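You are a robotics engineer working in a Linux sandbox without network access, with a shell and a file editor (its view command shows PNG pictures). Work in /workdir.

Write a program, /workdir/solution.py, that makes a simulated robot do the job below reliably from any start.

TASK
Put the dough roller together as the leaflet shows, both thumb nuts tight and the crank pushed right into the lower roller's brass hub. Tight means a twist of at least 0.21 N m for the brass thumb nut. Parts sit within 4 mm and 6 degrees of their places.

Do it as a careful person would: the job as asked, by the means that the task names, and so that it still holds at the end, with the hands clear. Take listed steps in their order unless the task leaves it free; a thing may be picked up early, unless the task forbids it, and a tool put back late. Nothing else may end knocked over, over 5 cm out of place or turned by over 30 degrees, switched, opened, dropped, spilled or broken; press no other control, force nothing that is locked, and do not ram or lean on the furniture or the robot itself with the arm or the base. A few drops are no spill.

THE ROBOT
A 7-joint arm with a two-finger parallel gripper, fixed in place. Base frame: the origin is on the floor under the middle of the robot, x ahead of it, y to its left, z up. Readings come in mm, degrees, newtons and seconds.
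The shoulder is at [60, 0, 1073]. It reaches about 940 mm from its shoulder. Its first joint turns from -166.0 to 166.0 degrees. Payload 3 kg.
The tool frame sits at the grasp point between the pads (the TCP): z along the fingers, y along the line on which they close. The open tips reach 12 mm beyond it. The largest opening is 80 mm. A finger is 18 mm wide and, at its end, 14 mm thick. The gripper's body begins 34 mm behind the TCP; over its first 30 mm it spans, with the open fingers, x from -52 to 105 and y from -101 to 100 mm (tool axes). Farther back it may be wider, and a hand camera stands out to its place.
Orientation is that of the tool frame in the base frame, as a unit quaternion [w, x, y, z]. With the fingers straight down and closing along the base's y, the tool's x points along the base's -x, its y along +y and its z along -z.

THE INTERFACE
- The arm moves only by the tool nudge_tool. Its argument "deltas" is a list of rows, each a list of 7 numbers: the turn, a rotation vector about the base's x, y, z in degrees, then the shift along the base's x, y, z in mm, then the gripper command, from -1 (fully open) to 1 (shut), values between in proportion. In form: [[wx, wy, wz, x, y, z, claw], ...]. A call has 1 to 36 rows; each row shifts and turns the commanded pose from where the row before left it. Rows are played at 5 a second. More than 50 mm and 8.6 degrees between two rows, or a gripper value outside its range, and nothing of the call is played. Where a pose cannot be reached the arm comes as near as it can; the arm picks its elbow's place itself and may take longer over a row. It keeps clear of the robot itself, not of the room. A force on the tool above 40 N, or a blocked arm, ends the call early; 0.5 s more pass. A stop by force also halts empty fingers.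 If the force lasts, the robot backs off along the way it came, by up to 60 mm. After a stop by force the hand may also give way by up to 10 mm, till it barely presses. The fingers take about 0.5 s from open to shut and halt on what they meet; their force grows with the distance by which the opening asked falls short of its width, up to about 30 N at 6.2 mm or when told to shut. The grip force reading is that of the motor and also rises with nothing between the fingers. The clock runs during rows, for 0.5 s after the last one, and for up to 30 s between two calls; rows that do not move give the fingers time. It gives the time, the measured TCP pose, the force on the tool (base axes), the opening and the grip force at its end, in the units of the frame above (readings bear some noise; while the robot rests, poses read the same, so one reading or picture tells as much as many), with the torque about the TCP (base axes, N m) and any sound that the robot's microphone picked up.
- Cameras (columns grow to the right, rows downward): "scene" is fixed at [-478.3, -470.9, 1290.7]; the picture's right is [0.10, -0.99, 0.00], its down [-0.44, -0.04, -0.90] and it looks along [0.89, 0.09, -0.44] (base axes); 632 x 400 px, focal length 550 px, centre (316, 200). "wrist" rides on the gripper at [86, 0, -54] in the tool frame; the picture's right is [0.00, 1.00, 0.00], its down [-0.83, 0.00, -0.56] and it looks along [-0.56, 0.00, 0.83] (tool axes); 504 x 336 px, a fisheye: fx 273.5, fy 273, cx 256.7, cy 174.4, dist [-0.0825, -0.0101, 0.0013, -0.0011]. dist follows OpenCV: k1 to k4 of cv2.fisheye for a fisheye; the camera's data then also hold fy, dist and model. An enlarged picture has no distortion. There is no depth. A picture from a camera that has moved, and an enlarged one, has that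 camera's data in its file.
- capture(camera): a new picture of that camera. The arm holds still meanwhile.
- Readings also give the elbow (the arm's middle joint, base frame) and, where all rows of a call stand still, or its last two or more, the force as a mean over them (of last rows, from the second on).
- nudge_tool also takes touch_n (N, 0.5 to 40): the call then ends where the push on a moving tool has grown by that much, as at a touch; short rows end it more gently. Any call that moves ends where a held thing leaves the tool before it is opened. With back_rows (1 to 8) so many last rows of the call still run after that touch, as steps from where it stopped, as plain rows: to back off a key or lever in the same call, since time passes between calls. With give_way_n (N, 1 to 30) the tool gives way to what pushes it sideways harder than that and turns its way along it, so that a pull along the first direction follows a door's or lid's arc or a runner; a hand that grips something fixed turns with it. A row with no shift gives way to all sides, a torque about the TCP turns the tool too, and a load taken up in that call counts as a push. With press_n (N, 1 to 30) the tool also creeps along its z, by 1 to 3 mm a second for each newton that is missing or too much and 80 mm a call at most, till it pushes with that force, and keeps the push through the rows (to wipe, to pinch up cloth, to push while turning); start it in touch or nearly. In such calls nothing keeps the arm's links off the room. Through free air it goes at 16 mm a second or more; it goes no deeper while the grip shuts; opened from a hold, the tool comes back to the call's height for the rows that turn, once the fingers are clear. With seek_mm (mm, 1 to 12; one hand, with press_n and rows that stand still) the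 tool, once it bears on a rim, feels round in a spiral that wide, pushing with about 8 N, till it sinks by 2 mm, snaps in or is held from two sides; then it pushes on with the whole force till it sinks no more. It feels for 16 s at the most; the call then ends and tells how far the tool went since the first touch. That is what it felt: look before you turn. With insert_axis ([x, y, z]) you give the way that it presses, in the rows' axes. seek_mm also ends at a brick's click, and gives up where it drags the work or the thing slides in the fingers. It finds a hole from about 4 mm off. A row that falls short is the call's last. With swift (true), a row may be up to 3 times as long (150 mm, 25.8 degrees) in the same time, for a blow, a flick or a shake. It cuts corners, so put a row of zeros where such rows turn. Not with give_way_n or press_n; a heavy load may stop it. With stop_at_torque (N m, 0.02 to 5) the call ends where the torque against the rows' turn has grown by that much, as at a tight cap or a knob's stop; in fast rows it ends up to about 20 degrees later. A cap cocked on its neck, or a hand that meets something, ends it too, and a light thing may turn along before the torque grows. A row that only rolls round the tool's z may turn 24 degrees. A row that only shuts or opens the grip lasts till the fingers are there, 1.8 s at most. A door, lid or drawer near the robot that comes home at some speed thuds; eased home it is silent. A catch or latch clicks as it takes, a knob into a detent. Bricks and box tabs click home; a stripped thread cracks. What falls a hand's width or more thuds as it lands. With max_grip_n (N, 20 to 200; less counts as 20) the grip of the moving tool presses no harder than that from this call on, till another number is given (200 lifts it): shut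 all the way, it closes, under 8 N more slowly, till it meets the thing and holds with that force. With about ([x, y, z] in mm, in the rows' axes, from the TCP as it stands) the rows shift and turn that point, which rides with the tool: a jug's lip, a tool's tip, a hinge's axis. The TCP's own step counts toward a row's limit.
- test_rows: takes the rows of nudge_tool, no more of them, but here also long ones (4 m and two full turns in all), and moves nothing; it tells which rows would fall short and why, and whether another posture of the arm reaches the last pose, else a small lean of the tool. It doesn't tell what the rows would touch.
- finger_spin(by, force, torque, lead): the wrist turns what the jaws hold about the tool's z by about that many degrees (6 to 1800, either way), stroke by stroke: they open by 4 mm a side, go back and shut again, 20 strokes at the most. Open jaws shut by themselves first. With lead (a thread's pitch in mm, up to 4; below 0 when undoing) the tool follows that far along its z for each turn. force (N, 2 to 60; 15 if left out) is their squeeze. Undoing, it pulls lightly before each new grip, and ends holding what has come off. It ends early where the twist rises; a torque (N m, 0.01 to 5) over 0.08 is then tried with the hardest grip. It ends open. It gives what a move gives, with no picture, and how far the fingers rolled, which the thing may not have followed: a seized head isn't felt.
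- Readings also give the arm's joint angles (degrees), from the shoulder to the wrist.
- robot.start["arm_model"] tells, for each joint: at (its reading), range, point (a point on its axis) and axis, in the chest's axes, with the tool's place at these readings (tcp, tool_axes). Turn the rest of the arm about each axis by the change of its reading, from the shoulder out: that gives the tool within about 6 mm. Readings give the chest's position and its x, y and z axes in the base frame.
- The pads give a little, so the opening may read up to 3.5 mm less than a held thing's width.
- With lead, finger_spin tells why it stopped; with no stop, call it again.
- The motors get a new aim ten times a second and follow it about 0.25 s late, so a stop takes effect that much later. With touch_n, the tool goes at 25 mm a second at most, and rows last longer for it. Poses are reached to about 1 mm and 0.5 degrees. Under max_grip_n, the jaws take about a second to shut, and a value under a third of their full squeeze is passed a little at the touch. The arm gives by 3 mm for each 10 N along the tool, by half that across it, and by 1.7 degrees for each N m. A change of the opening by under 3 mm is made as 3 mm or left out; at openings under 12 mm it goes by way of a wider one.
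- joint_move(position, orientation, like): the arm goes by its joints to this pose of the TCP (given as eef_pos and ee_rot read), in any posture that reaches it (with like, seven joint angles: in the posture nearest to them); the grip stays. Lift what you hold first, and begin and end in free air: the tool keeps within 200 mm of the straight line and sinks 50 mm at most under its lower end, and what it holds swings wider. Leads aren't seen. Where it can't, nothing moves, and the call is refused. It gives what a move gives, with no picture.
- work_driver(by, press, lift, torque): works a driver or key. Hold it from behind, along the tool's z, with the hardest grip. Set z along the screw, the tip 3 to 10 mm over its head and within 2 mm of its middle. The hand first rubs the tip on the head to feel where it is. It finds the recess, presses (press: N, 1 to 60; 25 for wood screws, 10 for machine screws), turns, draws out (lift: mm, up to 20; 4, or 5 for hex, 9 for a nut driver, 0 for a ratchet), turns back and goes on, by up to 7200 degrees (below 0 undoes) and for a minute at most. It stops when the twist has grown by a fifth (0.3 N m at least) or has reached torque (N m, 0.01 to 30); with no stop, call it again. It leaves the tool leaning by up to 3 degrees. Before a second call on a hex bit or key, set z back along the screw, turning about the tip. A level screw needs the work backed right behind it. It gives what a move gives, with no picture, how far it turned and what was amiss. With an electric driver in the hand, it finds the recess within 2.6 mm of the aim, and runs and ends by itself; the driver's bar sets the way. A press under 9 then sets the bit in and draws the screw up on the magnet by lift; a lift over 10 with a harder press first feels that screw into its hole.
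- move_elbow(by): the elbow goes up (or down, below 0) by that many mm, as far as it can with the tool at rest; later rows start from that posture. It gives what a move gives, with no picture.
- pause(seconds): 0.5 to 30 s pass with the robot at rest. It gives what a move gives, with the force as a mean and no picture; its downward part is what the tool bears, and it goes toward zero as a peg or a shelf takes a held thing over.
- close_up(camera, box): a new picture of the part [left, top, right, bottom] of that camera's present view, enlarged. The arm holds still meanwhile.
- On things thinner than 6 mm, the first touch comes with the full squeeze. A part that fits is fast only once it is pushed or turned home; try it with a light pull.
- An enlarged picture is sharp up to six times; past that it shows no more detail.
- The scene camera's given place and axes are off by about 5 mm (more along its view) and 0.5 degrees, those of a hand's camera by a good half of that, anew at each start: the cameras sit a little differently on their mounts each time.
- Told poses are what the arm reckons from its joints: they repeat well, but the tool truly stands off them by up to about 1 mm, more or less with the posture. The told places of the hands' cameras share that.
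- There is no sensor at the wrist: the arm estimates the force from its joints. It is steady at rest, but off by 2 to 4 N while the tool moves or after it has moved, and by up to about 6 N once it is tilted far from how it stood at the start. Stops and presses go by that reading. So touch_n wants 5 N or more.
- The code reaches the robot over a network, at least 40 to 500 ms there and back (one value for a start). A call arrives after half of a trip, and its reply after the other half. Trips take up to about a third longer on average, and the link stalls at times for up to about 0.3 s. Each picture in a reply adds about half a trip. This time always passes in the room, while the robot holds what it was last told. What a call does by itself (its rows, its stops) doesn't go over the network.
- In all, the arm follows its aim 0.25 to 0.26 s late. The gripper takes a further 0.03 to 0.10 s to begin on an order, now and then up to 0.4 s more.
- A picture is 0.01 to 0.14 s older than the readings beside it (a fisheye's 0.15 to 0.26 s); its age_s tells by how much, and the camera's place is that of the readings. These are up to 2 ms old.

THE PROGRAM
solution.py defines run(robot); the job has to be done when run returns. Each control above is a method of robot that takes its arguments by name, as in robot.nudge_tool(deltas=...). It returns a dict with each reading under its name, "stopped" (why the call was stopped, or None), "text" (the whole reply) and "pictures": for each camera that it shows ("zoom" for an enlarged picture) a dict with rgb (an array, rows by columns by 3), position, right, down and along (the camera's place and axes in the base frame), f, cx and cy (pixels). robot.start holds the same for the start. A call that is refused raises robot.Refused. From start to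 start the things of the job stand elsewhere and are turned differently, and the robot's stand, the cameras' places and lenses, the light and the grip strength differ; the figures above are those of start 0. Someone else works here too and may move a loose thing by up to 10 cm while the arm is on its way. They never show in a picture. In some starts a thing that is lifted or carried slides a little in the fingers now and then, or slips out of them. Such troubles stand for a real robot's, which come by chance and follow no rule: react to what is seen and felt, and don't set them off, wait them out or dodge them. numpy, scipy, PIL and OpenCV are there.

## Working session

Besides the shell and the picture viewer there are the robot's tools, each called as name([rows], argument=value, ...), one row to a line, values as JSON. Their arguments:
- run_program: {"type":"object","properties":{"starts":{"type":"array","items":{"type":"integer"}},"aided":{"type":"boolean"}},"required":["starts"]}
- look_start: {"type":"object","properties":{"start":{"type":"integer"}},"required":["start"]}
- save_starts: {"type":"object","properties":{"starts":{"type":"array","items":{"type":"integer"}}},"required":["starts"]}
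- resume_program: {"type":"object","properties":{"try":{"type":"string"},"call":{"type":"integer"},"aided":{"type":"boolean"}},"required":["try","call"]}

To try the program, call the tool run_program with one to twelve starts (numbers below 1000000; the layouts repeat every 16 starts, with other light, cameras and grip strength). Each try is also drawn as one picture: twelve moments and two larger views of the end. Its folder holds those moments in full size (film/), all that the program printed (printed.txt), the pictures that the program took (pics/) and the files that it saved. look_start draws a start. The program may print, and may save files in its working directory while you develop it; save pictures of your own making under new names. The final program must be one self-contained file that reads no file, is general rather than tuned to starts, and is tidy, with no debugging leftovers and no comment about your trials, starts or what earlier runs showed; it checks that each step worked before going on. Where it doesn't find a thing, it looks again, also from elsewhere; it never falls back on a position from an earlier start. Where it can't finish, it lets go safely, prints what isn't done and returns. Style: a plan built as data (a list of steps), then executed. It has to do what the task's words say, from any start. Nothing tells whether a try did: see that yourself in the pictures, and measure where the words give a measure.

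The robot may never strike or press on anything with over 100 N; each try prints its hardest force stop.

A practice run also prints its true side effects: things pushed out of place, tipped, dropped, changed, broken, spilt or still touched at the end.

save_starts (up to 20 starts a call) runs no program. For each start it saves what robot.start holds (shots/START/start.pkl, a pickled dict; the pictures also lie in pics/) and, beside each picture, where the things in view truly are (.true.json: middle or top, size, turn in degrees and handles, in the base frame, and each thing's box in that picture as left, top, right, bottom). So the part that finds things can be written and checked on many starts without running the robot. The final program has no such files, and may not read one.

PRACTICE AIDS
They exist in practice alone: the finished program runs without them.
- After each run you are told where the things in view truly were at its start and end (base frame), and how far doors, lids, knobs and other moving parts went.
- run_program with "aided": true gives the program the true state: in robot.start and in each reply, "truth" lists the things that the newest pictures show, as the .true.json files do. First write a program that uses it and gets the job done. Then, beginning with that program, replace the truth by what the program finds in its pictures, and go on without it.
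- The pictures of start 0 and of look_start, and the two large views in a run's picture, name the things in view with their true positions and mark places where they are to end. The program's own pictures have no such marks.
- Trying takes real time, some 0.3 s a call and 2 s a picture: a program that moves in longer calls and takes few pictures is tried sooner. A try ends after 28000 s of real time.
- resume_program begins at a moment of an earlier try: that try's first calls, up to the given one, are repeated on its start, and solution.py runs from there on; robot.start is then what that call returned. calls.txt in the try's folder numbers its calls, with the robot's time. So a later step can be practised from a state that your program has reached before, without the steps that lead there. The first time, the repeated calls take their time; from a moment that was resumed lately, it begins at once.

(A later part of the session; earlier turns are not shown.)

```bash
cd /workdir; cat src/40_world.py src/60_plan.py src/80_run.py
```

```text
# ---------------------------------------------------------------- the things and the room between them

SAME = np.eye(4)
HALF_TURNS = (SAME, turn(180 * Z))
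PITCHES = (0, 4, -4, 8, -8, 12, -12, 16, -16, 24, 32)


@dataclass
class Grasp:
    cost: float
    pose: np.ndarray                     # of the tool, in the part's axes
    width: float                         # the jaws' gap when they hold


def grasps(width, places, yaws, best=0, rolls=(0,), cost=0):
    """Grasps from above, each with a cost that grows with its lean from the best pitch."""
    return [Grasp(cost + (abs(pitch - best) + abs(roll)) / 8, shift(*place) @ turn(roll * X) @ downward(yaw, pitch), width)
            for place in places for yaw in yaws for pitch in PITCHES for roll in rolls]


def dots(xs, ys, zs, counts):
    """A grid of points between these limits."""
    return box(*(np.linspace(*ends, count) for ends, count in zip((xs, ys, zs), counts)))


def level(half_x, half_y, z, counts):
    return dots((-half_x, half_x), (-half_y, half_y), (z, z), (*counts, 1))


@dataclass(eq=False)
class Kind:
    name: str
    shape: Shape
    looks: list                          # (colour, points in the shape's axes that show it)
    count: int = 1
    grasps: list = ()
    twins: tuple = HALF_TURNS            # the turns that leave it the same
    play: tuple = (10, 1.5, 8, 1, 16, 1)   # how far it may have slid in the jaws, in the tool's axes
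    rests: tuple = (SAME,)               # how it can be put down on the table


ROLLS = (0, 10, -10, 20, -20, 30, -30)
ALONG, ACROSS, ROUND = (0, 180), (90, -90), range(0, 360, 30)
FIXTURES = ("frame", "leaflet")
CRADLE_LIFT = 5.2                        # the cradle holds the rollers this far off the table
BOARD = np.outer((10, 45), (0, 0.55, 1))[:, None]
KINDS = {kind.name: kind for kind in (
    Kind("frame", FRAME, [(WOOD, level(104, 67, 22, (6, 4))), (GREEN, dots((-85, 85), (-24, 24), (45, 145), (2, 2, 4)))]),
    Kind("leaflet", LEAFLET, [(PALE, np.vstack(level(180, 0, 0, (9, 1)) + BOARD)),
                              (PALE, np.vstack(level(200, 0, 0, (2, 1)) + BOARD)),
                              (TABLE, level(200, 0, 0, (7, 1)) - 12 * Y), (TABLE, level(225, 12, 0, (2, 3)))], twins=(SAME,)),
    Kind("bridge plate", PLATE, [(GREEN, level(90, 29, 6, (7, 3)))], 1, grasps(13.8, [(0, 0, 21)], ALONG)),
    Kind("cradle", CRADLE, [(WOOD, box((-88, -80, 80, 88), (-60, -52, -16, 0, 16, 52, 60), (24,)))]),
    Kind("drive roller", DRIVE, [(PALE, level(64, 9, 6, (7, 2))), (BRASS, level(8, 4, 0, (3, 2)) + 112 * X)], 1,
         grasps(44.4, [(0, 0, 3)], ALONG, 16, ROLLS) + grasps(44.4, [(26, 0, 3)], ALONG, 4, ROLLS, cost=2),
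         tuple(turn(roll * X) for roll in ROLLS), rests=(shift(z=22.5),)),
    Kind("flour pan", PAN, [(PALE, level(70, 51, 12, (6, 4)))], 1,
         grasps(2.5, box((0,), (-54, 54), (19,)), ALONG) + grasps(2.5, box((-25, 25), (-54, 54), (19,)), ALONG, cost=1.5)
         + grasps(2.5, box((-73, 73), (0,), (19,)), ACROSS, cost=2), play=(8, 2, 5, 8, 8, 2)),
    Kind("plain roller", PLAIN, [(PALE, level(64, 9, 6, (7, 2))), (PALE, box((-94, -82, 82, 94), (0,), (2,)))], 1,
         grasps(44.4, [(0, 0, 3)], ALONG, 8, ROLLS),
         tuple(turn(roll * X) @ half for roll in ROLLS for half in HALF_TURNS), rests=(shift(z=22.5),)),
    Kind("crank", CRANK, [(RED, level(18, 3, 2, (5, 2)) + (58, CRANK_THROW, 0)),
                          (PALE, np.vstack([box((5, 14, 23), (0,), (0,)), box((32,), (0, 12, 24, 36), (0,))]))], 1,
         grasps(15.0, box((52,), (CRANK_THROW,), (5, 7)), ALONG) + grasps(4.2, [(32.1, 27, 6)], ACROSS, cost=2),
         tuple(turn(roll * X) for roll in range(0, 360, 90)), (8, 1.5, 6, 14, 10, 1), (shift(z=8),)),
    Kind("bearing block", BLOCK, [(PALE, dots((-8, 8), (-9, 9), (6, 40), (2, 2, 4)))], 4,
         grasps(24.8, [(0, 0, 42)], ACROSS) + grasps(23.7, [(0, 0, 47)], ALONG, cost=2)),
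    Kind("pressure pad", PAD, [(BLACK, dots((-8, 8), (-9, 9), (4, 13), (3, 3, 2)))], 2,
         grasps(24.2, [(0, 0, 21)], ACROSS) + grasps(31.5, box((-9, 9), (0,), (16,)), ALONG, cost=2)),
    Kind("thumb nut", NUT, [(BRASS, ring(2, (0, 0), 9, 14, 10))], 2, grasps(28.8, [(0, 0, 16)], ROUND),
         tuple(turn(yaw * Z) for yaw in ROUND), (8, 1.5, 6, 1, 16, 0)),
)}


@dataclass(eq=False)
class Thing:
    kind: Kind
    pose: np.ndarray
    doubt: float = 3.0                   # how far off its pose may be
    seat: np.ndarray = None              # its place in the frame's axes, once it sits there

    @property
    def shape(self):
        return self.kind.shape

    @property
    def middle(self):
        return carry(self.pose, self.shape.middle)


class Trouble(Exception):
    """Something did not go as planned; the step has to be tried again."""


TABLE_DEPTH = 333.0                      # roughly how far the table lies under the shoulder; the frame tells it exactly


@dataclass
class World:
    """What stands where, and the ways that the hand can take between it."""

    arm: Arm
    table: float                         # its height
    things: list
    ground: np.ndarray = None            # the table's outline

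    CRUISE = 58.0                        # the hand travels above the height of the loose parts
    MARGIN = 12.0                        # and keeps this far from all else

    def all(self, name):
        return [thing for thing in self.things if thing.kind.name == name]

    def loose(self, name):
        return [thing for thing in self.all(name) if thing.seat is None]

    @property
    def frame(self):
        return self.all("frame")[0]

    @property
    def built(self):
        return [thing for thing in self.things if thing.seat is not None]

    def move_frame(self, pose):
        for thing in self.built:
            thing.pose = pose @ thing.seat

    def near(self, place, but=None, reach=200):
        """(shape, pose) of the things that may hide something at this place."""
        return [(thing.shape, thing.pose) for thing in self.things
                if thing is not but and np.linalg.norm(thing.middle - place) < thing.shape.radius + reach]

    def room(self, bodies, things=None, floor=0.0):
        """The least room between these (shape, pose) and the things or the table."""
        least = FAR
        for shape, pose in bodies:
            corners = carry(pose, shape.corners)
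            low, high = corners.min(0), corners.max(0)
            least = min(least, low[2] - self.table - floor)
            for thing in self.things if things is None else things:
                other = carry(thing.pose, thing.shape.corners)
                if np.maximum(other.min(0) - high, low - other.max(0)).max() - thing.doubt < least:
                    least = min(least, thing.shape.gap_to(shape, inverse(thing.pose) @ pose) - thing.doubt)
        return least

    def hand_room(self, tool, gap, things=None, floor=0.0):
        return self.room([(HAND, tool), (fingers_shape(round(gap)), tool)], things, floor)

    def spare(self, tool):
        """The degrees that the joints have to spare at a pose; below zero where the arm can't be."""
        spare, middles = self.arm.posture(tool)
        rooms = [thing.shape.distance(carry(inverse(thing.pose), middles)).min() - thing.doubt - ARM_RADIUS
                 for thing in self.things if thing.shape.radius > 100]
        return min([spare] + rooms)

    def leg(self, pose, height, pull):
        """Poses that lead up from a pose to a height, eased towards a handier posture where a joint's range ends."""
        poses, inward = [pose], unit((self.arm.shoulder - pose[:3, 3]) * (1, 1, 0))
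        while poses[-1][2, 3] < height - 0.1:
            pose = shift(z=min(35, height - pose[2, 3])) @ pose
            for _ in range(8):
                if self.arm.posture(pose)[0] > 2:
                    break
                radius, _, _, yaw, _, _ = self.arm.polar(pose)
                pose = stepped(pose, -3 * int((yaw - 45) / 130) * Z, 10 * np.sign(radius - 500) * inward)
            poses.append(pose)
        return poses + [shift(*(part * inward)) @ pose for part in range(40, pull + 1, 40)]

    def route(self, goal, load=None):
        """The lowest clear way to a goal: up, round the shoulder and down. load is (shape, pose in the hand)."""
        start = self.arm.aim
        riders = [(HAND, SAME), (fingers_shape(round(self.arm.gap)), SAME)] + ([load] if load else [])

        def room(tool, floor=0.0):
            return self.room([(shape, tool @ pose) for shape, pose in riders], floor=floor)

        def clear(poses, margin, floor=0.0):
            return all(room(pose, floor) > margin for pose in poses) and all(self.spare(pose) > 0 for pose in poses)

        ends = min(room(start), room(goal), 4.0) - 2.0
        if apart(start, goal)[0] < 15 and apart(start, goal)[1] < 15 and ends > 0:
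            return [goal]
        lowest = max(start[2, 3], goal[2, 3])
        ways = [(rise + 1.5 * pull, rise, pull) for rise in range(0, 330, 22) for pull in (0, 40, 80, 160)]
        for _, rise, pull in sorted(ways):
            if lowest + rise < self.table + 420 or rise == 0:
                up, down = self.leg(start, lowest + rise, pull), self.leg(goal, lowest + rise, pull)
                across = self.arm.arc(up[-1], down[-1])
                if clear([up[-1]] + across, self.MARGIN, self.CRUISE - self.MARGIN) and clear(up[1:] + down[1:], ends):
                    return up[1:] + up[-1:] + across + down[::-1]
        raise Trouble("no clear way for the arm")

    def viewpoint(self, points, yaw, pitch, distance, but=None, swing=180):
        """The clear tool pose, near to a wished one, from which the camera sees these points best."""
        middle, best, limit = (points.min(0) + points.max(0)) / 2, None, np.inf
        others = self.near(middle, but)
        wishes = lattice((swing, 20, 20), 20) * (1, 0.6, 2) + (0, 0, 40)
        costs = abs(wishes) @ (1 / 120, 1 / 40, 1 / 80)
        for k in np.argsort(costs):
            tool = aimed(middle, *(wishes[k] + (yaw, pitch, distance)))
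            if costs[k] < limit and self.hand_room(tool, OPEN, floor=self.CRUISE - 20) > self.MARGIN + 3:
                hidden = np.zeros(len(points), bool)
                for other, place in others:
                    hidden |= other.hides(carry(inverse(place), points), (inverse(place) @ tool @ MOUNT)[:3, 3], -0.3)
                if costs[k] + 4 * hidden.mean() < limit and self.spare(tool) > 4:
                    best, limit = tool, costs[k] + 4 * hidden.mean()
        if best is None:
            raise Trouble("no place to look from")
        return best

    def above(self, tool):
        """Where the hand stops for a look on its way down to a grasp."""
        return shift(z=max(48, self.table + self.CRUISE + TIP + 10 - tool[2, 3])) @ tool

    def taking(self, thing, grasp, without=None):
        """(cost, opening) of a grasp on a thing where it lies, or None if the hand doesn't get there."""
        tool = thing.pose @ grasp.pose
        others = [other for other in self.things if other not in (thing, without)]
        if np.linalg.norm(attitude(tool)[1]) > 50:
            return None
        for cost, slack in ((0, 16), (1, 10)):
            opening = grasp.width + slack
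            room = self.hand_room(tool, opening, others, -FAR)
            if room > 1 + cost and self.hand_room(tool, opening, [replace(thing, doubt=1.0)]) > 0.9:
                spare = min(self.spare(tool), self.spare(self.above(tool)))
                return (cost + max(0, 6 - room) / 2 + max(0, 15 - spare) / 5, opening) if spare > 2 else None
        return None

    def placing(self, step, grasp, limit=np.inf):
        """(cost, seat in the frame's axes, the distance from it at which the hand has to let go), or None."""
        kind, frame, best, opening = KINDS[step.part], self.frame, None, grasp.width + 7
        fitted = [frame] + self.built
        around = [thing for thing in self.things if thing not in fitted and thing.kind is not kind]
        way = frame.pose[:3, :3] @ step.way
        shorts = np.arange(0, step.drop + 0.1, 1.0)
        tools = [(frame.pose @ step.seat @ twin @ grasp.pose, twin) for twin in kind.twins]
        costs = [abs(tool[2, 1]) * 6 + abs(self.arm.polar(tool)[3] - 45) / 200 for tool, _ in tools]
        for k in np.argsort(costs):
            tool, twin = tools[k]
            if costs[k] > limit or np.linalg.norm(attitude(tool)[1]) > 50:
                continue
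            first = bisect_left(shorts, True, key=lambda d: self.hand_room(shift(*(d * way)) @ tool, opening, fitted) > 0)
            if first < len(shorts):
                ends = [shift(*(distance * way)) @ tool for distance in (shorts[first], step.hover)]
                room = min(self.hand_room(end, opening, around) for end in ends)
                room = min(room, self.room([(kind.shape, ends[1] @ inverse(grasp.pose))], around))
                room = min([room] + [self.hand_room(shift(z=z) @ ends[1], opening, fitted) - 2 for z in (0, 30, 60)])
                spare = min(self.spare(end) for end in ends)
                cost = costs[k] + shorts[first] / 2 + max(0, 6 - room) / 2 + max(0, 15 - spare) / 5
                if room > 0 and spare > 2 and cost < limit:
                    best, limit = (cost, step.seat @ twin, shorts[first]), cost
        return best

    def choose(self, step):
        """The best (thing, grasp, opening) that leads straight to a step's seat, or None."""
        best, limit = None, np.inf
        for grasp in sorted(KINDS[step.part].grasps, key=lambda one: one.cost):
            takings = [(self.taking(thing, grasp), thing) for thing in self.loose(step.part) if grasp.cost < limit]
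            takings = [(grasp.cost + taking[0], taking[1], thing) for taking, thing in takings if taking]
            if takings:
                cost, opening, thing = min(takings, key=lambda one: one[0])
                placing = self.placing(step, grasp, limit - cost)
                if placing:
                    best, limit = (thing, grasp, opening), cost + placing[0]
        return best

    def spot(self, part, grasp):
        """A free pose on the table at which a part can be put down from this grasp and taken anew, or None."""
        kind, others = part.kind, [thing for thing in self.things if thing is not part]
        places = np.insert(places_within(self.ground, 35, kind.shape.radius + 40), 2, self.table, axis=1)
        free = np.min([thing.shape.distance(carry(inverse(thing.pose), places + 10 * Z)) for thing in others], 0)
        radii = np.linalg.norm((places - self.arm.shoulder)[:, :2], axis=1)
        merit = np.minimum(free, 125) - abs(radii - 520) / 6 - np.linalg.norm(places - self.frame.middle, axis=1) / 20
        for rest in kind.rests:
            for place in places[np.argsort(-merit)[:12]]:
                things = [Thing(kind, shift(*place) @ turn(yaw * Z) @ rest) for yaw in ROUND]
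                for thing in sorted(things, key=lambda one: abs(self.arm.polar(one.pose @ grasp.pose)[3] - 45)):
                    if self.room([(kind.shape, thing.pose)], others, -FAR) > 20 and self.taking(thing, grasp, part) \
                            and (rest is not kind.rests[0] or self.taking(thing, kind.grasps[0], part)):
                        return thing.pose
        return None

    def choose_aside(self, step):
        """(thing, grasp, opening) for moving a step's part to where it can be taken, or else what is in its way."""
        parts = self.loose(step.part)
        hindrances = (other for other in self.things for part in parts
                      if other.seat is None and other.kind.grasps and other is not part
                      and np.linalg.norm(other.middle - part.middle) < 200
                      and any(self.taking(part, grasp, other) for grasp in part.kind.grasps))
        for things in (parts, hindrances):
            for thing in things:
                takings = [(self.taking(thing, grasp), grasp) for grasp in thing.kind.grasps]
                takings = [(grasp.cost + taking[0], grasp, taking[1]) for taking, grasp in takings if taking]
                for _, grasp, opening in sorted(takings, key=lambda one: one[0])[:6]:
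                    if self.spot(thing, grasp) is not None:
                        return thing, grasp, opening
        return None


# ---------------------------------------------------------------- the plan


@dataclass
class Step:
    text: str
    action: str                          # the method of Job that does it
    part: str = None
    seat: np.ndarray = None              # the part's place in the frame's axes
    hover: float = 0.0                   # the distance from the seat at which the part is still free
    drop: float = 0.0                    # the distance from the seat at which it may be let go
    way: tuple = (0, 0, 1)               # from the seat to where the part comes from


LOWER_AXLE, UPPER_AXLE, NUT_SEAT, SOCKET_DEPTH = 89.3, 136.3, 166.5, 25.5
PLAN = [
    Step("find the frame and the leaflet", "find_frame"),
    Step("measure the frame", "measure_frame"),
    Step("find the parts", "find_parts"),
    Step("choose the crank's side", "choose_side"),
    Step("flour pan onto the base", "put_in", "flour pan", shift(z=22), 142, 7),
    Step("first lower bearing block", "put_in", "bearing block", shift(SLOT_X, 0, 50.5), 112, 48),
    Step("second lower bearing block", "put_in", "bearing block", shift(-SLOT_X, 0, 50.5), 112, 48),
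    Step("drive roller", "put_in", "drive roller", shift(z=LOWER_AXLE), 100, 4),
    Step("first upper bearing block", "put_in", "bearing block", shift(SLOT_X, 0, 97.5), 65, 6),
    Step("second upper bearing block", "put_in", "bearing block", shift(-SLOT_X, 0, 97.5), 65, 6),
    Step("plain roller", "put_in", "plain roller", shift(z=UPPER_AXLE), 53, 3),
    Step("first pressure pad", "put_in", "pressure pad", shift(SLOT_X, 0, 144.5), 19, 9),
    Step("second pressure pad", "put_in", "pressure pad", shift(-SLOT_X, 0, 144.5), 19, 9),
    Step("bridge plate", "put_in", "bridge plate", shift(z=160.5), 28, 3),
    Step("first thumb nut", "put_in", "thumb nut", shift(*STUDS[0], NUT_SEAT + 7.3), 15, 2),
    Step("second thumb nut", "put_in", "thumb nut", shift(*STUDS[1], NUT_SEAT + 7.3), 15, 2),
    Step("tighten both thumb nuts", "tighten"),
    Step("crank into the brass hub", "put_crank", "crank", shift(HUB_END - SOCKET_DEPTH, 0, LOWER_AXLE),
         SOCKET_DEPTH + 7, 0, (1, 0, 0)),
]


def run(robot):
    job = Job(robot)
    for number, step in enumerate(PLAN):
        if not job.carry_out(step):
            job.withdraw()
            print("Not done:", "; ".join(later.text for later in PLAN[number:]))
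            return
    job.withdraw()
    print("The dough roller is put together.")
```

```bash
cd /workdir; cat src/70_job.py; cat build.sh; cat dev/trace.py dev/short.py
```

```text
# ---------------------------------------------------------------- carrying out the steps

GOOD = 0.55                              # the support from which a fit is believed
TOUCH = 7.0
DITHER = ((0, 0), (0, 0), (1.2, 0), (-1.2, 0), (0, 1.2), (0, -1.2))


class Job:
    def __init__(self, robot):
        self.robot = robot
        self.arm = Arm(robot)
        self.world = World(self.arm, self.arm.shoulder[2] - TABLE_DEPTH, [])
        self.survey = None
        self.held = None                 # the thing in the hand
        self.grasp = None                # and how it is held

    # ------------------------------------------------------------ moving

    def move(self, *goals, **options):
        """Plays a move and tells whether it was stopped. The loss of a held part is trouble."""
        stopped = self.arm.go(*goals, **options)
        if self.held and self.arm.gap < self.grasp.width - max(1.2, 0.2 * self.grasp.width) or "left" in (stopped or ""):
            lost, self.held = self.held, None
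            raise Trouble(f"the {lost.kind.name if lost else 'part'} slipped out of the fingers")
        return bool(stopped)

    def travel(self, goal):
        for _ in range(3):
            load = (self.held.shape, inverse(self.grasp.pose)) if self.held else None
            if self.move(*self.world.route(goal, load), goal, goal):
                raise Trouble("the arm was stopped on its way")
            if max(apart(self.arm.pose, goal)) < 2:
                return
        raise Trouble("the arm falls short of a pose")

    def view_of(self, points, yaw, pitch, distance, but=None, swing=180):
        self.travel(self.world.viewpoint(points, yaw, pitch, distance, but, swing))
        return self.arm.look(points)

    def bearing(self, place):
        return heading(place - self.arm.shoulder)

    # ------------------------------------------------------------ finding

    def wide_views(self, stations):
        """Pictures of the table from above. A station is (bearing, radius); the far ones look back."""
        views = []
        self.arm.open_to(OPEN)
        for bearing, radius in stations:
            far = radius > 600
            target = carry(turn(bearing * Z), radius * X) + (*self.arm.shoulder[:2], self.world.table)
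            tool = aimed(target, bearing + 180 * far, 30 if far else 22, 410)
            if self.world.spare(tool) > 2:
                self.travel(tool)
                views.append(self.arm.look())
        return views

    def look_round(self, bearing, offset=0):
        near, far = ([(bearing + side + offset, radius - 4 * offset) for side in sides]
                     for radius, sides in ((500, (-34, 0, 34)), (700, (33, 11, -11, -33))))
        stations = near[::-1] + far[::-1] if self.bearing(self.arm.pose[:3, 3]) > bearing else near + far
        return self.wide_views(stations)

    def detect(self, kind, height=0.6):
        """Finds one more thing of a kind in the survey's pictures, or None."""
        world, survey = self.world, self.survey
        score, pose = survey.likeliest(kind, kind.rests[0])
        if score < 0.4:
            return None
        thing = Thing(kind, pose, {"leaflet": 8.0, "cradle": 4.0}.get(kind.name, 2.5))
        if any(np.linalg.norm(cradle.middle - thing.middle) < 60 for cradle in world.all("cradle")) and "roller" in kind.name:
            thing.pose = shift(z=CRADLE_LIFT) @ pose
        views = sorted(survey.views, key=lambda view: np.linalg.norm(view.project(thing.middle) - view.middle + (0, 45)))
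        small = kind.shape.radius < SMALL
        found = locate(kind.shape, thing.pose, views[:4], (12, 12, height, 0, 0, 90 if small else 8),
                       world.near(thing.middle), step=2 if small else 3)
        thing.pose = found.pose
        survey.blank(thing)
        return thing if found.support > 0.3 else None

    def find_frame(self, step):
        arm, world = self.arm, self.world
        scene = self.robot.start["pictures"]["scene"]
        eye, along = np.array(scene["position"]), np.array(scene["along"])
        first = self.bearing(eye + along * (world.table - eye[2]) / along[2])
        world.things, views = [], []
        for side in (0, 40, -40, 80, -80, 120, -120):
            views += self.wide_views([(np.clip(first + side, -150, 150), 580)])
            score, pose = Survey(views, world.table, arm.shoulder).likeliest(KINDS["frame"], SAME)
            if score > 0.5:
                break
        self.survey = Survey(views + self.look_round(self.bearing(pose[:3, 3])), world.table, arm.shoulder)
        for name, height in (("frame", 15), ("leaflet", 0.6)):
            thing = self.detect(KINDS[name], height)
            if thing is None:
                raise Trouble(f"the {name} is not to be seen")
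            world.things.append(thing)
            world.table = self.survey.table = world.frame.pose[2, 3]

    def measure_frame(self, step):
        """Close views from all round give the frame's pose, the table's height and the camera's true place."""
        world, frame, views = self.world, self.world.frame, []
        bearing = self.bearing(frame.middle)
        tops = [box((-20, 20), (-45, 45), (120, STUD_TOP)) + side * SLOT_X * X for side in BOTH]
        for points, side, pitch, distance in ((FRAME.corners, -70, 5, 300), (FRAME.corners, 0, 15, 330), (tops[0], 0, 0, 150),
                                              (FRAME.corners, 70, 5, 300), (tops[1], 90, 10, 155), (FRAME.corners, 160, 25, 300)):
            views.append(self.view_of(carry(frame.pose, points), bearing + side, pitch, distance, frame))
        found = fit(FRAME, frame.pose, views, (5, 5, 3, 0.05, 0.05, 3), (5, 4, 3, 2, 1.2, 0.8, 0.6),
                    mend_slack=(3, 3, 4, 0.4, 0.4, 0.4))
        if found.support < GOOD:
            raise Trouble("the frame does not show clearly")
        frame.pose, frame.doubt = found.pose, 0.3
        world.table = self.survey.table = found.pose[2, 3]

    def find_parts(self, step=None):
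        world = self.world
        world.things = [thing for thing in world.things if thing.seat is not None or thing.kind.name in FIXTURES]
        world.ground = self.survey.ground
        for kind in KINDS.values():
            missing = kind.count - len(world.all(kind.name))
            for _ in range(missing + 1):
                thing = self.detect(kind) if len(world.all(kind.name)) < kind.count else None
                world.things += [thing] if thing else []

    def look_again(self, offset=0):
        """A new survey, after something was not where it was thought to be."""
        world = self.world
        self.survey = Survey(self.look_round(self.bearing(world.frame.middle), offset), world.table, self.arm.shoulder)
        for thing in world.things:
            if thing.seat is not None or thing.kind.name in FIXTURES:
                self.survey.blank(thing)
        self.find_parts()

    def choose_side(self, step):
        """Makes +x the crank's end: the right one as seen from the lettering, unless the hand has no room there."""
        world, frame = self.world, self.world.frame
        if carry(inverse(frame.pose), self.arm.shoulder)[1] > 0:
            frame.pose = frame.pose @ HALF_TURNS[1]
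        face = carry(frame.pose, dots((-95, 95), (-75, -75), (7, 13), (381, 1, 7)))
        view = self.view_of(face[::50], heading(frame.pose[:3, 1]), 0, 250, frame, 40)
        line = cv2.remap(view.image, view.project(face).reshape(381, 7, 2).astype(np.float32), None, cv2.INTER_LINEAR)
        line = np.log(line.mean((1, 2)) + 0.01)[None]
        grain = abs(cv2.GaussianBlur(line, (0, 0), 1.5) - cv2.GaussianBlur(line, (0, 0), 8))[0]
        lettered = np.median(grain[110:270]) > 2.5 * np.median(np.r_[grain[:90], grain[-90:]])
        if not lettered:
            frame.pose = frame.pose @ HALF_TURNS[1]
        fixtures = replace(world, things=[thing for thing in world.things if not thing.kind.grasps])
        if not all(any(fixtures.placing(replace(PLAN[-1], seat=PLAN[-1].seat @ turn(roll * X)), grasp)
                       for grasp in KINDS["crank"].grasps[:8]) for roll in (-12, 12)):
            frame.pose = frame.pose @ HALF_TURNS[1]

    # ------------------------------------------------------------ taking and putting down

    def sight(self, thing):
        """Measures a loose thing in a close view; tells whether it lay about where it was thought to."""
        view = self.arm.look(carry(thing.pose, thing.shape.corners), 12)
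        spans = (9, 9, 0.6, 0.2, 0.2, 90 if thing.shape.radius < SMALL else 7)
        found = locate(thing.shape, thing.pose, [view], spans, self.world.near(thing.middle, thing))
        if found.support < GOOD:
            raise Trouble(f"the {thing.kind.name} is not where it was")
        pose = min((found.pose @ twin for twin in thing.kind.twins if twin[2, 2] > 0.999), key=lambda one: apart(one, thing.pose)[1])
        distance, angle = apart(pose, thing.pose)
        thing.pose, thing.doubt = pose, 1.0
        return distance < 6 and angle < 12

    def take(self, thing, grasp, opening):
        """Picks a thing up; tells False if a closer look calls for another plan."""
        arm, world = self.arm, self.world
        arm.open_to(opening)
        self.travel(world.above(thing.pose @ grasp.pose))
        if not self.sight(thing) or not world.taking(thing, grasp):
            return False
        tool = thing.pose @ grasp.pose
        arm.settle(world.above(tool))
        over = arm.aim
        self.move(shift(z=tool[2, 3] - arm.pose[2, 3]) @ over, touch_n=TOUCH, mm=5)
        if arm.pose[2, 3] - tool[2, 3] > 2.5:
            self.move(over, mm=20)
            raise Trouble(f"the fingers met something on their way to the {thing.kind.name}")
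        arm.open_to(0)
        if abs(arm.gap - grasp.width) > min(3.0, 0.5 * grasp.width):
            arm.open_to(opening)
            self.move(over, mm=20)
            raise Trouble(f"the fingers did not close on the {thing.kind.name} as they should")
        world.things.remove(thing)
        self.held, self.grasp = thing, grasp
        self.move(shift(z=12) @ arm.aim, mm=6)
        self.move(over, mm=20)
        return True

    def check_grasp(self, beside=(), others=()):
        """Measures how the held part sits in the fingers, in a view that also holds the points beside it."""
        part, arm = self.held, self.arm
        view = arm.look(np.vstack([carry(arm.pose @ inverse(self.grasp.pose), part.shape.corners), *beside]), 8)
        found = locate(part.shape, view.tool @ inverse(self.grasp.pose), [view], part.kind.play, others, view.tool)
        if found.support < GOOD - 0.1:
            raise Trouble(f"the {part.kind.name} does not sit in the fingers as it did")
        self.grasp = replace(self.grasp, pose=inverse(found.pose) @ view.tool)
        return view

    def let_go(self, slack, rise):
        part, self.held = self.held, None
        part.pose = self.arm.pose @ inverse(self.grasp.pose)
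        self.world.things.append(part)
        self.arm.open_to(self.grasp.width + slack)
        self.move(shift(z=rise) @ self.arm.aim, mm=15)

    def put_down(self):
        """Sets the held part down on a free spot of the table."""
        world, part = self.world, self.held
        pose = world.spot(part, self.grasp)
        if pose is None:
            raise Trouble(f"no free spot for the {part.kind.name}")
        over = world.above(pose @ self.grasp.pose)
        self.travel(shift(z=25) @ over)
        self.move(shift(z=25) @ pose @ self.grasp.pose, mm=20)
        self.move(shift(z=-8) @ pose @ self.grasp.pose, touch_n=TOUCH, mm=3)
        self.let_go(12, over[2, 3] - self.arm.pose[2, 3])
        part.pose, part.doubt = pose, 3.0

    def fetch(self, step):
        """Takes a part for a step, first moving it or its neighbours if the hand has no room."""
        for _ in range(10):
            if not self.world.loose(step.part):
                raise Trouble(f"no {step.part} is to be seen")
            choice = self.world.choose(step)
            if choice and self.take(*choice):
                return
            if not choice:
                choice = self.world.choose_aside(step)
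                if not choice:
                    break
                if self.take(*choice):
                    self.put_down()
        raise Trouble(f"the hand can't get at the {step.part}")

    # ------------------------------------------------------------ fitting

    def line_up(self, step):
        """Brings the held part before its seat and measures both; gives (seat in the base frame, short)."""
        world, part, looked = self.world, self.held, None
        frame = world.frame
        for _ in range(4):
            placing = world.placing(step, self.grasp)
            if placing is None:
                raise Trouble(f"the {part.kind.name} can't be fitted the way it is held")
            _, seat, short = placing
            hover = shift(*(step.hover * np.array(step.way))) @ seat @ self.grasp.pose
            if looked is not None and max(apart(frame.pose @ hover, self.arm.pose)) < 8:
                return looked, seat, short
            self.travel(frame.pose @ hover)
            fitted = [(thing.shape, thing.pose) for thing in world.built]
            top = carry(frame.pose, box((-15, 15), (-40, 40), (125, STUD_TOP)) + np.clip(seat[0, 3], -SLOT_X, SLOT_X) * X)
            view = self.check_grasp([top] if abs(seat[0, 3]) > 50 else [], fitted + [(FRAME, frame.pose)])
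            found = fit(FRAME, frame.pose, [view], (1, 1, 0.3, 0.05, 0.05, 0.3), (2, 1.2, 0.8, 0.5),
                        fitted + [(part.shape, view.tool @ inverse(self.grasp.pose))], frame.pose @ seat)
            looked = found.pose if abs(seat[0, 3]) > 50 and found.support > GOOD and found.count > 80 else frame.pose
        raise Trouble(f"the {part.kind.name} keeps sliding in the fingers")

    def insert(self, step):
        """Moves the held part into its seat, trying a little to each side if it catches."""
        arm = self.arm
        for offset in DITHER:
            frame, seat, short = self.line_up(step)
            way = frame[:3, :3] @ step.way
            sides = [frame[:3, k] for k in range(3) if not step.way[k]]
            tool = shift(*(offset @ np.array(sides))) @ frame @ seat @ self.grasp.pose
            arm.settle(shift(*(step.hover * way)) @ tool, axes=sides)
            before = arm.aim
            for force in (TOUCH, TOUCH + 4):
                left = way @ (arm.pose - tool)[:3, 3] - short
                self.move(shift(*(-(left + (0.5 if short else 2.5)) * way)) @ arm.aim, touch_n=force, mm=4)
                if way @ (arm.pose - tool)[:3, 3] - short < 2.5:
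                    return seat
            self.move(before, mm=10)
        raise Trouble(f"the {step.part} does not go into its seat")

    def check_seat(self, part, spans=(2, 2, 8, 3, 3, 3)):
        """Looks at a part in its seat; gives its pose in the seat's axes, or None if it doesn't show there."""
        world = self.world
        points = carry(part.pose, part.shape.wire[::max(1, len(part.shape.wire) // 60)])
        view = self.view_of(points, attitude(self.arm.pose)[0], 0, 120 + 1.3 * part.shape.radius, part)
        found = locate(part.shape, part.pose, [view], spans, world.near(part.middle, part), part.pose @ shift(*part.shape.middle))
        return inverse(part.pose) @ found.pose if found.support > GOOD - 0.1 else None

    def put_in(self, step):
        self.fetch(step)
        part, world = self.held, self.world
        seat = self.insert(step)
        self.let_go(7, 25)
        part.seat, part.pose, part.doubt = seat, world.frame.pose @ seat, 0.3
        off = self.check_seat(part)
        if off is None or np.linalg.norm(off[:3, 3]) > 3.5 or apart(off, SAME)[1] > 5:
            part.seat = None
            raise Trouble(f"the {step.part} does not sit in its place")

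    # ------------------------------------------------------------ the run of a step

    def clear_hand(self):
        if self.held:
            self.put_down()

    def carry_out(self, step):
        """Does a step. After trouble it frees the hand, looks at the table anew and tries again."""
        for attempt in range(7):
            try:
                if attempt:
                    self.clear_hand()
                    if step.part:
                        self.look_again((0, 12, -12)[(attempt - 1) % 3])
                getattr(self, step.action)(step)
                return True
            except Trouble as trouble:
                print(f"{step.text}: {trouble}")
        return False

    def withdraw(self):
        try:
            self.clear_hand()
        except Trouble as trouble:
            print(trouble)
        self.arm.go(*self.world.leg(self.arm.aim, self.world.table + 320, 80))
#!/bin/bash
# usage: build.sh [experiment files]
cd /workdir; cat src/*.py "$@" > solution.py; python -c "import ast;ast.parse(open('/workdir/solution.py').read())"; wc -l solution.py


# ======== development tracing ========
import sys, time, pickle, json, traceback
np.set_printoptions(precision=1, suppress=True, linewidth=220)
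_log = open('log.txt', 'w', buffering=1); _t0 = time.time(); _n = [0]; _job = [None]
def log(*a): print('%4.0f' % (time.time() - _t0), *a, file=_log)
def six(pose): return np.r_[pose[:3, 3], turn_vector(pose)]
_names = {id(k.shape): k.name for k in KINDS.values()}
def draw(view, items, name, others=()):
    im = np.ascontiguousarray(view.rgb[..., ::-1])
    for k, (shape, pose) in enumerate(items):
        pts, _ = view.edges(shape, pose, others, 500)
        for u in view.project(carry(pose, pts)):
            cv2.circle(im, tuple((u * 8).round().astype(int)), 5, ((255, 0, 0), (255, 0, 255))[k % 2], -1, cv2.LINE_AA, 3)
    _n[0] += 1
    cv2.imwrite('o%03d_%s.jpg' % (_n[0], name.replace(' ', '_')), im); return _n[0]
_locate, _fit, _depth = locate, fit, [0]
def locate(shape, pose, views, spans, others=(), pivot=None, step=1.0, tries=3):
    _depth[0] += 1; f = _locate(shape, pose, views, spans, others, pivot, step, tries); _depth[0] -= 1
    who = sys._getframe(1).f_code.co_name; name = _names.get(id(shape), 'socket'); pv = shift(*carry(pose, shape.middle)) if pivot is None else pivot
    n = draw(views[0], [(shape, f.pose)], who + '_' + name, others) if who != 'detect' else 0
    log('   ', who, name, 'o%d' % n, 'sup %.2f n %d' % (f.support, f.count), 'd', six(inverse(pv) @ f.pose @ inverse(pose) @ pv), *(('at', carry(f.pose, shape.middle), round(heading(f.pose[:3, 0]))) if who in ('detect', 'sight') else ()))
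    if who != 'detect': pickle.dump((name, pose, spans, [(_names[id(s)], p) for s, p in others], pivot, f.pose, views[0].mend, [v.told for v in views], _job[0].arm.gap), open('o%03d.pkl' % n, 'wb'))
    return f
def fit(shape, pose, views, slack, reaches=(3, 2, 1.2, 0.7, 0.5), others=(), pivot=None, mend_slack=None):
    f = _fit(shape, pose, views, slack, reaches, others, pivot, mend_slack)
    if not _depth[0]:
        pv = pose if pivot is None else pivot
        log('    fit', _names.get(id(shape), 'socket'), 'sup %.2f n %d' % (f.support, f.count), 'd', six(inverse(pv) @ f.pose @ inverse(pose) @ pv), *(('at', six(f.pose), 'mend', six(views[0].mend)) if mend_slack else ()))
    return f
class Spy:
    def __init__(s, robot): s._r = robot; s.start = robot.start; s.Refused = robot.Refused; s.calls = 0
    def __getattr__(s, name):
        def call(**kw):
            r = getattr(s._r, name)(**kw); s.calls += 1
            heard = [l for l in r['text'].split('\n') if 'heard' in l]
            if name == 'finger_spin': log('    spin #%d' % s.calls, kw, 'rolled', r['fingers rolled'], r['stopped'], r['wrist_torque'], *heard)
            elif r.get('stopped') or heard: log('    stop #%d' % s.calls, (r.get('stopped') or '')[-70:], *heard, r.get('eef_pos'), 'F', r.get('ft_force'), 'gap', r.get('finger_gap'))
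            return r
        return call
def _wrap(name, before=None, after=None):
    old = getattr(Job, name)
    def new(self, *a, **k):
        if before: before(self, *a)
        try: r = old(self, *a, **k)
        except Trouble as e:
            if not getattr(e, 'seen', 0): log('  TROUBLE #%d' % self.robot.calls, name, e); e.seen = 1
            raise
        if after: after(self, r, *a)
        return r
    setattr(Job, name, new)
def _dump(job, step):
    log('STEP #%d' % job.robot.calls, step.text, 't', job.arm.reply['time_s'], 'J', np.round(job.arm.reply['joint angles']).astype(int))
    pickle.dump(dict(mend=job.arm.mend, table=job.world.table, ground=job.world.ground, claw=job.arm.claw, step=step.text, things=[(t.kind.name, t.pose, t.doubt, t.seat) for t in job.world.things]), open('state%d.pkl' % job.robot.calls, 'wb'))
_wrap('carry_out', _dump)
_wrap('take', lambda j, t, g, o: log('  take', t.kind.name, t.middle, 'cost', g.cost, 'open', o), lambda j, r, *a: log('  took', r, 'gap', j.arm.gap))
_wrap('insert', None, lambda j, r, step: log('  inserted', six(inverse(j.world.frame.pose @ r) @ j.arm.pose @ inverse(j.grasp.pose)), 'F', j.arm.force))
_wrap('choose_side', None, lambda j, r, s: log('  side yaw', heading(j.world.frame.pose[:3, 0])))
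for _name in ('put_in', 'put_down', 'look_again', 'find_frame', 'measure_frame', 'tighten', 'put_crank'):
    if hasattr(Job, _name): _wrap(_name, (lambda n: lambda j, *a: n in ('put_down', 'look_again') and log('  ' + n))(_name))
_init = Job.__init__
def _new_init(self, robot):
    _init(self, robot); _job[0] = self
Job.__init__ = _new_init
_run = run
def run(robot):
    try: _run(Spy(robot))
    except Exception: log(traceback.format_exc()); raise
    log('END')
PLAN[:] = [s for s in PLAN if s.action != 'tighten']
def _no(self, step): pass
Job.put_crank = _no
```

View /workdir/start0/pics/000_scene.png

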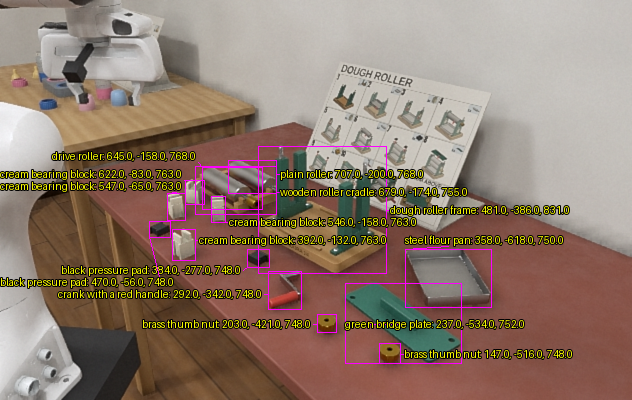

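```bash
cd /workdir; cat dev/e3.py; echo ------; cat dev/e5.py; echo -----; cat dev/rep.py; echo ----; cat dev/off.py; echo ----; cat dev/t_plan.py; cat tools/last.sh; ls runs; ls start0/pics
```

```text
def run(robot):
    arm, F = resume(robot)
    base = lambda t: shift(*tpose(t)[:3, 3]) @ turn(Z * bearing(arm, tpose(t)))
    seats = [shift(85 * s, 26 * s, 166.6) @ turn(Z * (bearing(arm, F) - heading(F[:3, 0]))) for s in (1, -1)]
    def tr(name):
        for t in robot.capture(camera='wrist')['truth']:
            if name in t['name'] and t['centre'][2] > 800: print('   ', {k: v for k, v in t.items() if k not in ('box', 'size', 'name')})
    def spin(by, torque):
        t = time.time(); r = arm.note(robot.finger_spin(by=by, force=15, torque=torque, lead=1.25)); arm.claw = 1 - 2 * 44 / 80
        print('spin', by, torque, r['fingers rolled'], r['strokes'], r['stopped'], r['wrist_torque'], 'real', round(time.time() - t), [l for l in r['text'].split('\n') if 'sound' in l or 'hear' in l])
        return r['fingers rolled'] if not r['stopped'] else 9999
    def height(k):
        N = F @ seats[k]; transit(arm, N @ shift(z=50) @ downward(0), 960)
        v = arm.look(carry(N, box((-22, 22), (-22, 22), (0, 30))))
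        f = fit(NUT, N @ shift(z=1), [v], (.4, .4, 3, .5, .5, 0)); print('height', six(inverse(N) @ f.pose), f.support); draw(v, [(NUT, f.pose)], 'h')
        return f.pose
    def again(k, torque):
        N = height(k); arm.settle(N @ shift(z=22) @ downward(0)); arm.go(N @ shift(z=15.5) @ downward(0), touch_n=8); spin(720, torque); tr('nut'); tr('plate')
    for k in (0, 1):
        G = pick(arm, NUT, base(things('nut')[k]), shift(z=16) @ downward(0), 44, 'nut', base=base)
        G, F2 = over_seat(arm, NUT, G, F, seats[k], 20)
        lower(arm, G, F, seats[k], 17.5, 3)
        h = (inverse(F @ seats[k]) @ arm.pose @ G)[2, 3]
        left = (h - .8) / 1.25 * 360
        while left > 20: left -= spin(min(left, 900), 0.08)
        height(k); tr('nut'); tr('plate')
    again(0, .1); again(1, .3); again(0, .3); again(1, .3)
    height(0); height(1)
    # the socket
    arm.open_to(80)
    H = F @ shift(HUB_END, 0, 89.5)
    for pitch, d in ((-10, 170), (-25, 200)):
        transit(arm, aimed(H[:3, 3], heading(F[:3, 0]) + 180, pitch, d)); state(arm)
        arm.look(carry(H, box((-20, 5), (-15, 15), (-15, 15))))
------

def run(robot):
    arm, F = resume(robot); arm.open_to(80)
    H = F @ shift(HUB_END, 0, 90); views = []
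    for yaw, pitch, d in ((160, -20, 170), (200, -20, 170)):
        transit(arm, aimed(H[:3, 3], heading(F[:3, 0]) + yaw, pitch, d), 980); state(arm)
        views.append(arm.look(carry(H, box((-28, 5), (-15, 15), (-15, 15)))))
    f = max((fit(SOCKET, H @ turn(a * X), views, (2, 1, 1, 10, .3, .3)) for a in range(-45, 45, 15)), key=lambda f: f.support)
    print('socket', six(inverse(H) @ f.pose), f.support); H = f.pose
    for v in views: draw(v, [(SOCKET, H)], 'socket')
    base = lambda t: tpose(t) @ shift(-42, -27, 8)
    G = pick(arm, CRANK, base(things('crank')[0]), shift(52, 54, 5) @ downward(180), 36, 'crank', base=base, slack=(2, .5, 1, 3, 3, 1))
    seat = inverse(F) @ H
    at = lambda x: H @ shift(x) @ inverse(G)
    transit(arm, at(15), 990)
    G, v = in_hand(arm, CRANK, G, (1, .5, 1, 2, 2, 1), extra=carry(H, box((-28, 5), (-15, 15), (-15, 15))), others=[(SOCKET, H)])
    arm.settle(at(3), axes=(H[:3, 1], H[:3, 2]))
    def show(tag):
        print(tag, six(inverse(H) @ arm.pose @ G), 'F', H[:3, :3].T @ arm.reply.get('mean force', arm.force), 'T', H[:3, :3].T @ arm.reply['wrist_torque'], (arm.reply['stopped'] or '')[:50], [l for l in arm.reply['text'].split('\n') if 'heard' in l])
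    def pic():
        arm.look(carry(H, box((-28, 45), (-15, 25), (-15, 15))))
    def step(d, tag):
        arm.play(arm.rows(arm.aim, [shift(*(d * H[:3, 0])) @ arm.aim]) + arm.still(3)); show(tag)
    for dy, dz, roll in ((1, 0, 0), (-1, 0, 0), (0, 1, 0), (0, -1, 0), (1.6, 0, 0), (0, 1.6, 0), (0, 0, 5), (0, 0, -9)):
        g = H @ shift(3, dy, dz) @ turn(roll * X) @ inverse(G)
        arm.go(at(6)); arm.settle(g, axes=(H[:3, 1], H[:3, 2]))
        arm.go(shift(*(-12 * H[:3, 0])) @ arm.aim, touch_n=6, mm=2); show('try %s %s %s' % (dy, dz, roll))
        arm.go(g, mm=4)
    arm.settle(at(3), axes=(H[:3, 1], H[:3, 2]))
    arm.go(shift(*(-20 * H[:3, 0])) @ arm.aim, touch_n=7, mm=2); show('touch')
    for k in range(10): step(-1.5, 'in')
    for k in range(12): step(1.5, 'out')
    arm.go(shift(*(-20 * H[:3, 0])) @ arm.aim, touch_n=28, mm=2); show('hard'); print(arm.reply['text'][:400])
    for k in range(9): step(1.5, 'out')
-----
"""replay helpers: load(run, n) -> dict with view, pose, spans, others, pivot"""
import glob, json, pickle, os, sys, numpy as np
from PIL import Image
exec(''.join(open(f).read() for f in sorted(glob.glob('/workdir/src/*.py'))))
np.set_printoptions(precision=1, suppress=True, linewidth=220)
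def pics(run):
    out = []
    for f in sorted(glob.glob('/workdir/runs/%s/pics/*.json' % run), key=lambda s: int(os.path.basename(s).split('_')[0])):
        if 'true' in f: continue
        d = json.load(open(f)); d['file'] = f[:-5] + '.png'; out.append(d)
    return out
def mkview(d, mend, gap=80):
    d = dict(d); d['rgb'] = np.array(Image.open(d['file']).convert('RGB'))
    v = View(d, mend); v.covers = [(fingers_shape(round(gap)), v.tool)]; v.file = d['file']; return v
_c = {}
def load(run, n):
    name, pose, spans, others, pivot, found, mend, tolds, gap = pickle.load(open('/workdir/runs/%s/o%03d.pkl' % (run, n), 'rb'))
    if run not in _c: _c[run] = pics(run)
    views = []
    for t in tolds:
        ds = [d for d in _c[run] if np.linalg.norm(np.array(d['position']) - t[:3, 3]) < 0.01 and np.linalg.norm(np.array(d['along']) - t[:3, 2]) < 0.002]
        views.append(mkview(ds[0], mend, gap))
    shape = KINDS[name].shape if name in KINDS else SOCKET
    return dict(name=name, shape=shape, pose=pose, spans=spans, others=[(KINDS[k].shape, p) for k, p in others], pivot=pivot, found=found, views=views)
def overlay(view, items, others=()):
    im = np.ascontiguousarray(view.rgb[..., ::-1])
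    for k, (shape, pose) in enumerate(items):
        pts, _ = view.edges(shape, pose, others, 500)
        for u in view.project(carry(pose, pts)):
            cv2.circle(im, tuple((u * 8).round().astype(int)), 5, ((255, 0, 0), (255, 0, 255))[k % 2], -1, cv2.LINE_AA, 3)
    return im
def six(pose): return np.r_[pose[:3, 3], turn_vector(pose)]
class Fake:
    def __init__(s,n): s.start=pickle.load(open(f'/workdir/shots/{n}/start.pkl','rb'))
def state(run, call):
    st=pickle.load(open(f'/workdir/runs/{run}/state{call}.pkl','rb'))
    return World(Arm(Fake(int(run.split('start')[1]) % 16)),st['table'],[Thing(KINDS[n],p,d,se) for n,p,d,se in st['things']],st['ground'])
----
import sys; sys.path.insert(0,'/workdir')
import json, glob, pickle, time
from solution import *
np.set_printoptions(precision=1, suppress=True, linewidth=200)
NAMES={'dough roller frame':'frame','steel flour pan':'flour pan','cream bearing block':'bearing block','black pressure pad':'pressure pad','green bridge plate':'bridge plate','crank with a red handle':'crank','brass thumb nut':'thumb nut','wooden roller cradle':'cradle'}
OFF={'drive roller':shift(-12.5,0,27.7),'plain roller':shift(0,0,27.7),'crank':shift(-42,-27,8),'leaflet':shift(0,-96.5,0)}
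def true_things(T):
    out=[]
    for t in T:
        n=NAMES.get(t['name'],t['name'])
        if n in KINDS: out.append(Thing(KINDS[n], shift(*t['centre'][:2],740)@turn(t['yaw']*Z)@OFF.get(n,SAME), {'frame':.3,'leaflet':8}.get(n,3)))
    return out
def truth(s):
    T=json.load(open(glob.glob(f'/workdir/runs/00[89]_start{s}')[0]+'/truth.json'))
    for f in glob.glob(f'/workdir/shots/{s}/pics/*.true.json'):
        d=json.load(open(f)); d=d if isinstance(d,list) else d.get('things',[])
        for t in d:
            if not any(u['name']==t['name'] and np.linalg.norm(np.subtract(u['centre'],t['centre']))<5 for u in T): T.append(t)
    return T
class Fake:
    def __init__(s,n): s.start=pickle.load(open(f'/workdir/shots/{n}/start.pkl','rb'))
def world(s):
    return World(Arm(Fake(s)),740,true_things(truth(s)))
_w=world
def world(s):
    w=_w(s)
    if not w.all('leaflet'):
        x,y,yaw={6:(624.8,620.4,-43.2),10:(563.9,724.7,-45.8),14:(482.1,670.2,-46)}[s]
        w.things.append(Thing(KINDS['leaflet'],shift(x,y,740)@turn(yaw*Z),8))
    w.ground=carry(w.all('leaflet')[0].pose,box((-520,520),(-420,150),(0,)))[:,:2]; return w
----
from off import *
def carry_to(w,th,g,op,goal):
    arm=w.arm; tool=th.pose@g.pose; arm.gap=op
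    try:
        r1=w.route(w.above(tool)); arm.aim=shift(z=30)@tool; arm.gap=g.width; w.things.remove(th)
        r2=w.route(goal,(th.shape,inverse(g.pose))); arm.aim=shift(z=30)@goal
        info='z1 %.0f z2 %.0f'%(max(p[2,3] for p in r1),max(p[2,3] for p in r2))
    except Trouble as e: info='TROUBLE '+str(e); arm.aim=arm.home_pose
    if th not in w.things: w.things.append(th)
    return info
for s in map(int,sys.argv[1:]):
    w=world(s); arm=w.arm; t0=time.time(); print('start',s)
    if s in (11,): w.frame.pose=w.frame.pose@turn(180*Z)
    for step in PLAN:
        if not step.part: continue
        t=time.time()
        for _ in range(3):
            c=w.choose(step)
            if c: break
            a=w.choose_aside(step)
            if not a: break
            th,g,op=a; P=w.spot(th,g); print('   aside',th.kind.name,'for',step.text,'cost',g.cost,w.taking(th,g),carry_to(w,th,g,op,w.above(P@g.pose)),'t %.1f'%(time.time()-t)); th.pose=P
        if not c: print('   NONE',step.text); continue
        th,g,op=c; pl=w.placing(step,g); tk=w.taking(th,g); t1=time.time(); tool=th.pose@g.pose
        info=carry_to(w,th,g,op,w.frame.pose@shift(*(step.hover*np.array(step.way)))@pl[1]@g.pose)
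        if pl[0]+tk[0]>(21 if 'lower' in step.text else 5) or 'TROU' in info or time.time()-t>4 or len(sys.argv)==2:
            print('   %-28s take %.1f open %.0f lean'%(step.text,tk[0],op),attitude(tool)[1],'place %.1f short %.1f'%(pl[0],pl[2]),info,'t %.1f %.1f'%(t1-t,time.time()-t1))
        th.seat=pl[1]; th.pose=w.frame.pose@pl[1]; th.doubt=.3
#!/bin/bash
# usage: last.sh cols scale n_overlays n_zooms
cd /workdir; d=$(ls -d runs/*/ | tail -1); cat $d/log.txt | cut -c1-260; rm -f /tmp/a.png
python tools/mont.py /tmp/a.png $1 $2 $(ls $d/o*.jpg 2>/dev/null | tail -$3) $(ls $d/pics/*zoom.png | tail -$4)
002_start2
003_start2
004_start2
005_start1
006_start1
007_start1
008_start0
008_start1
008_start2
008_start3
008_start4
008_start5
008_start6
008_start7
009_start10
009_start11
009_start12
009_start13
009_start14
009_start15
009_start8
009_start9
010_start1
011_start1
012_start1
013_start1
014_start1
015_start1
016_start1
017_start1
018_start1
019_start1
020_start18
020_start22
020_start23
020_start26
020_start29
020_start30
021_start17
021_start19
021_start34
000_scene.json
000_scene.png
000_wrist.json
000_wrist.png
```

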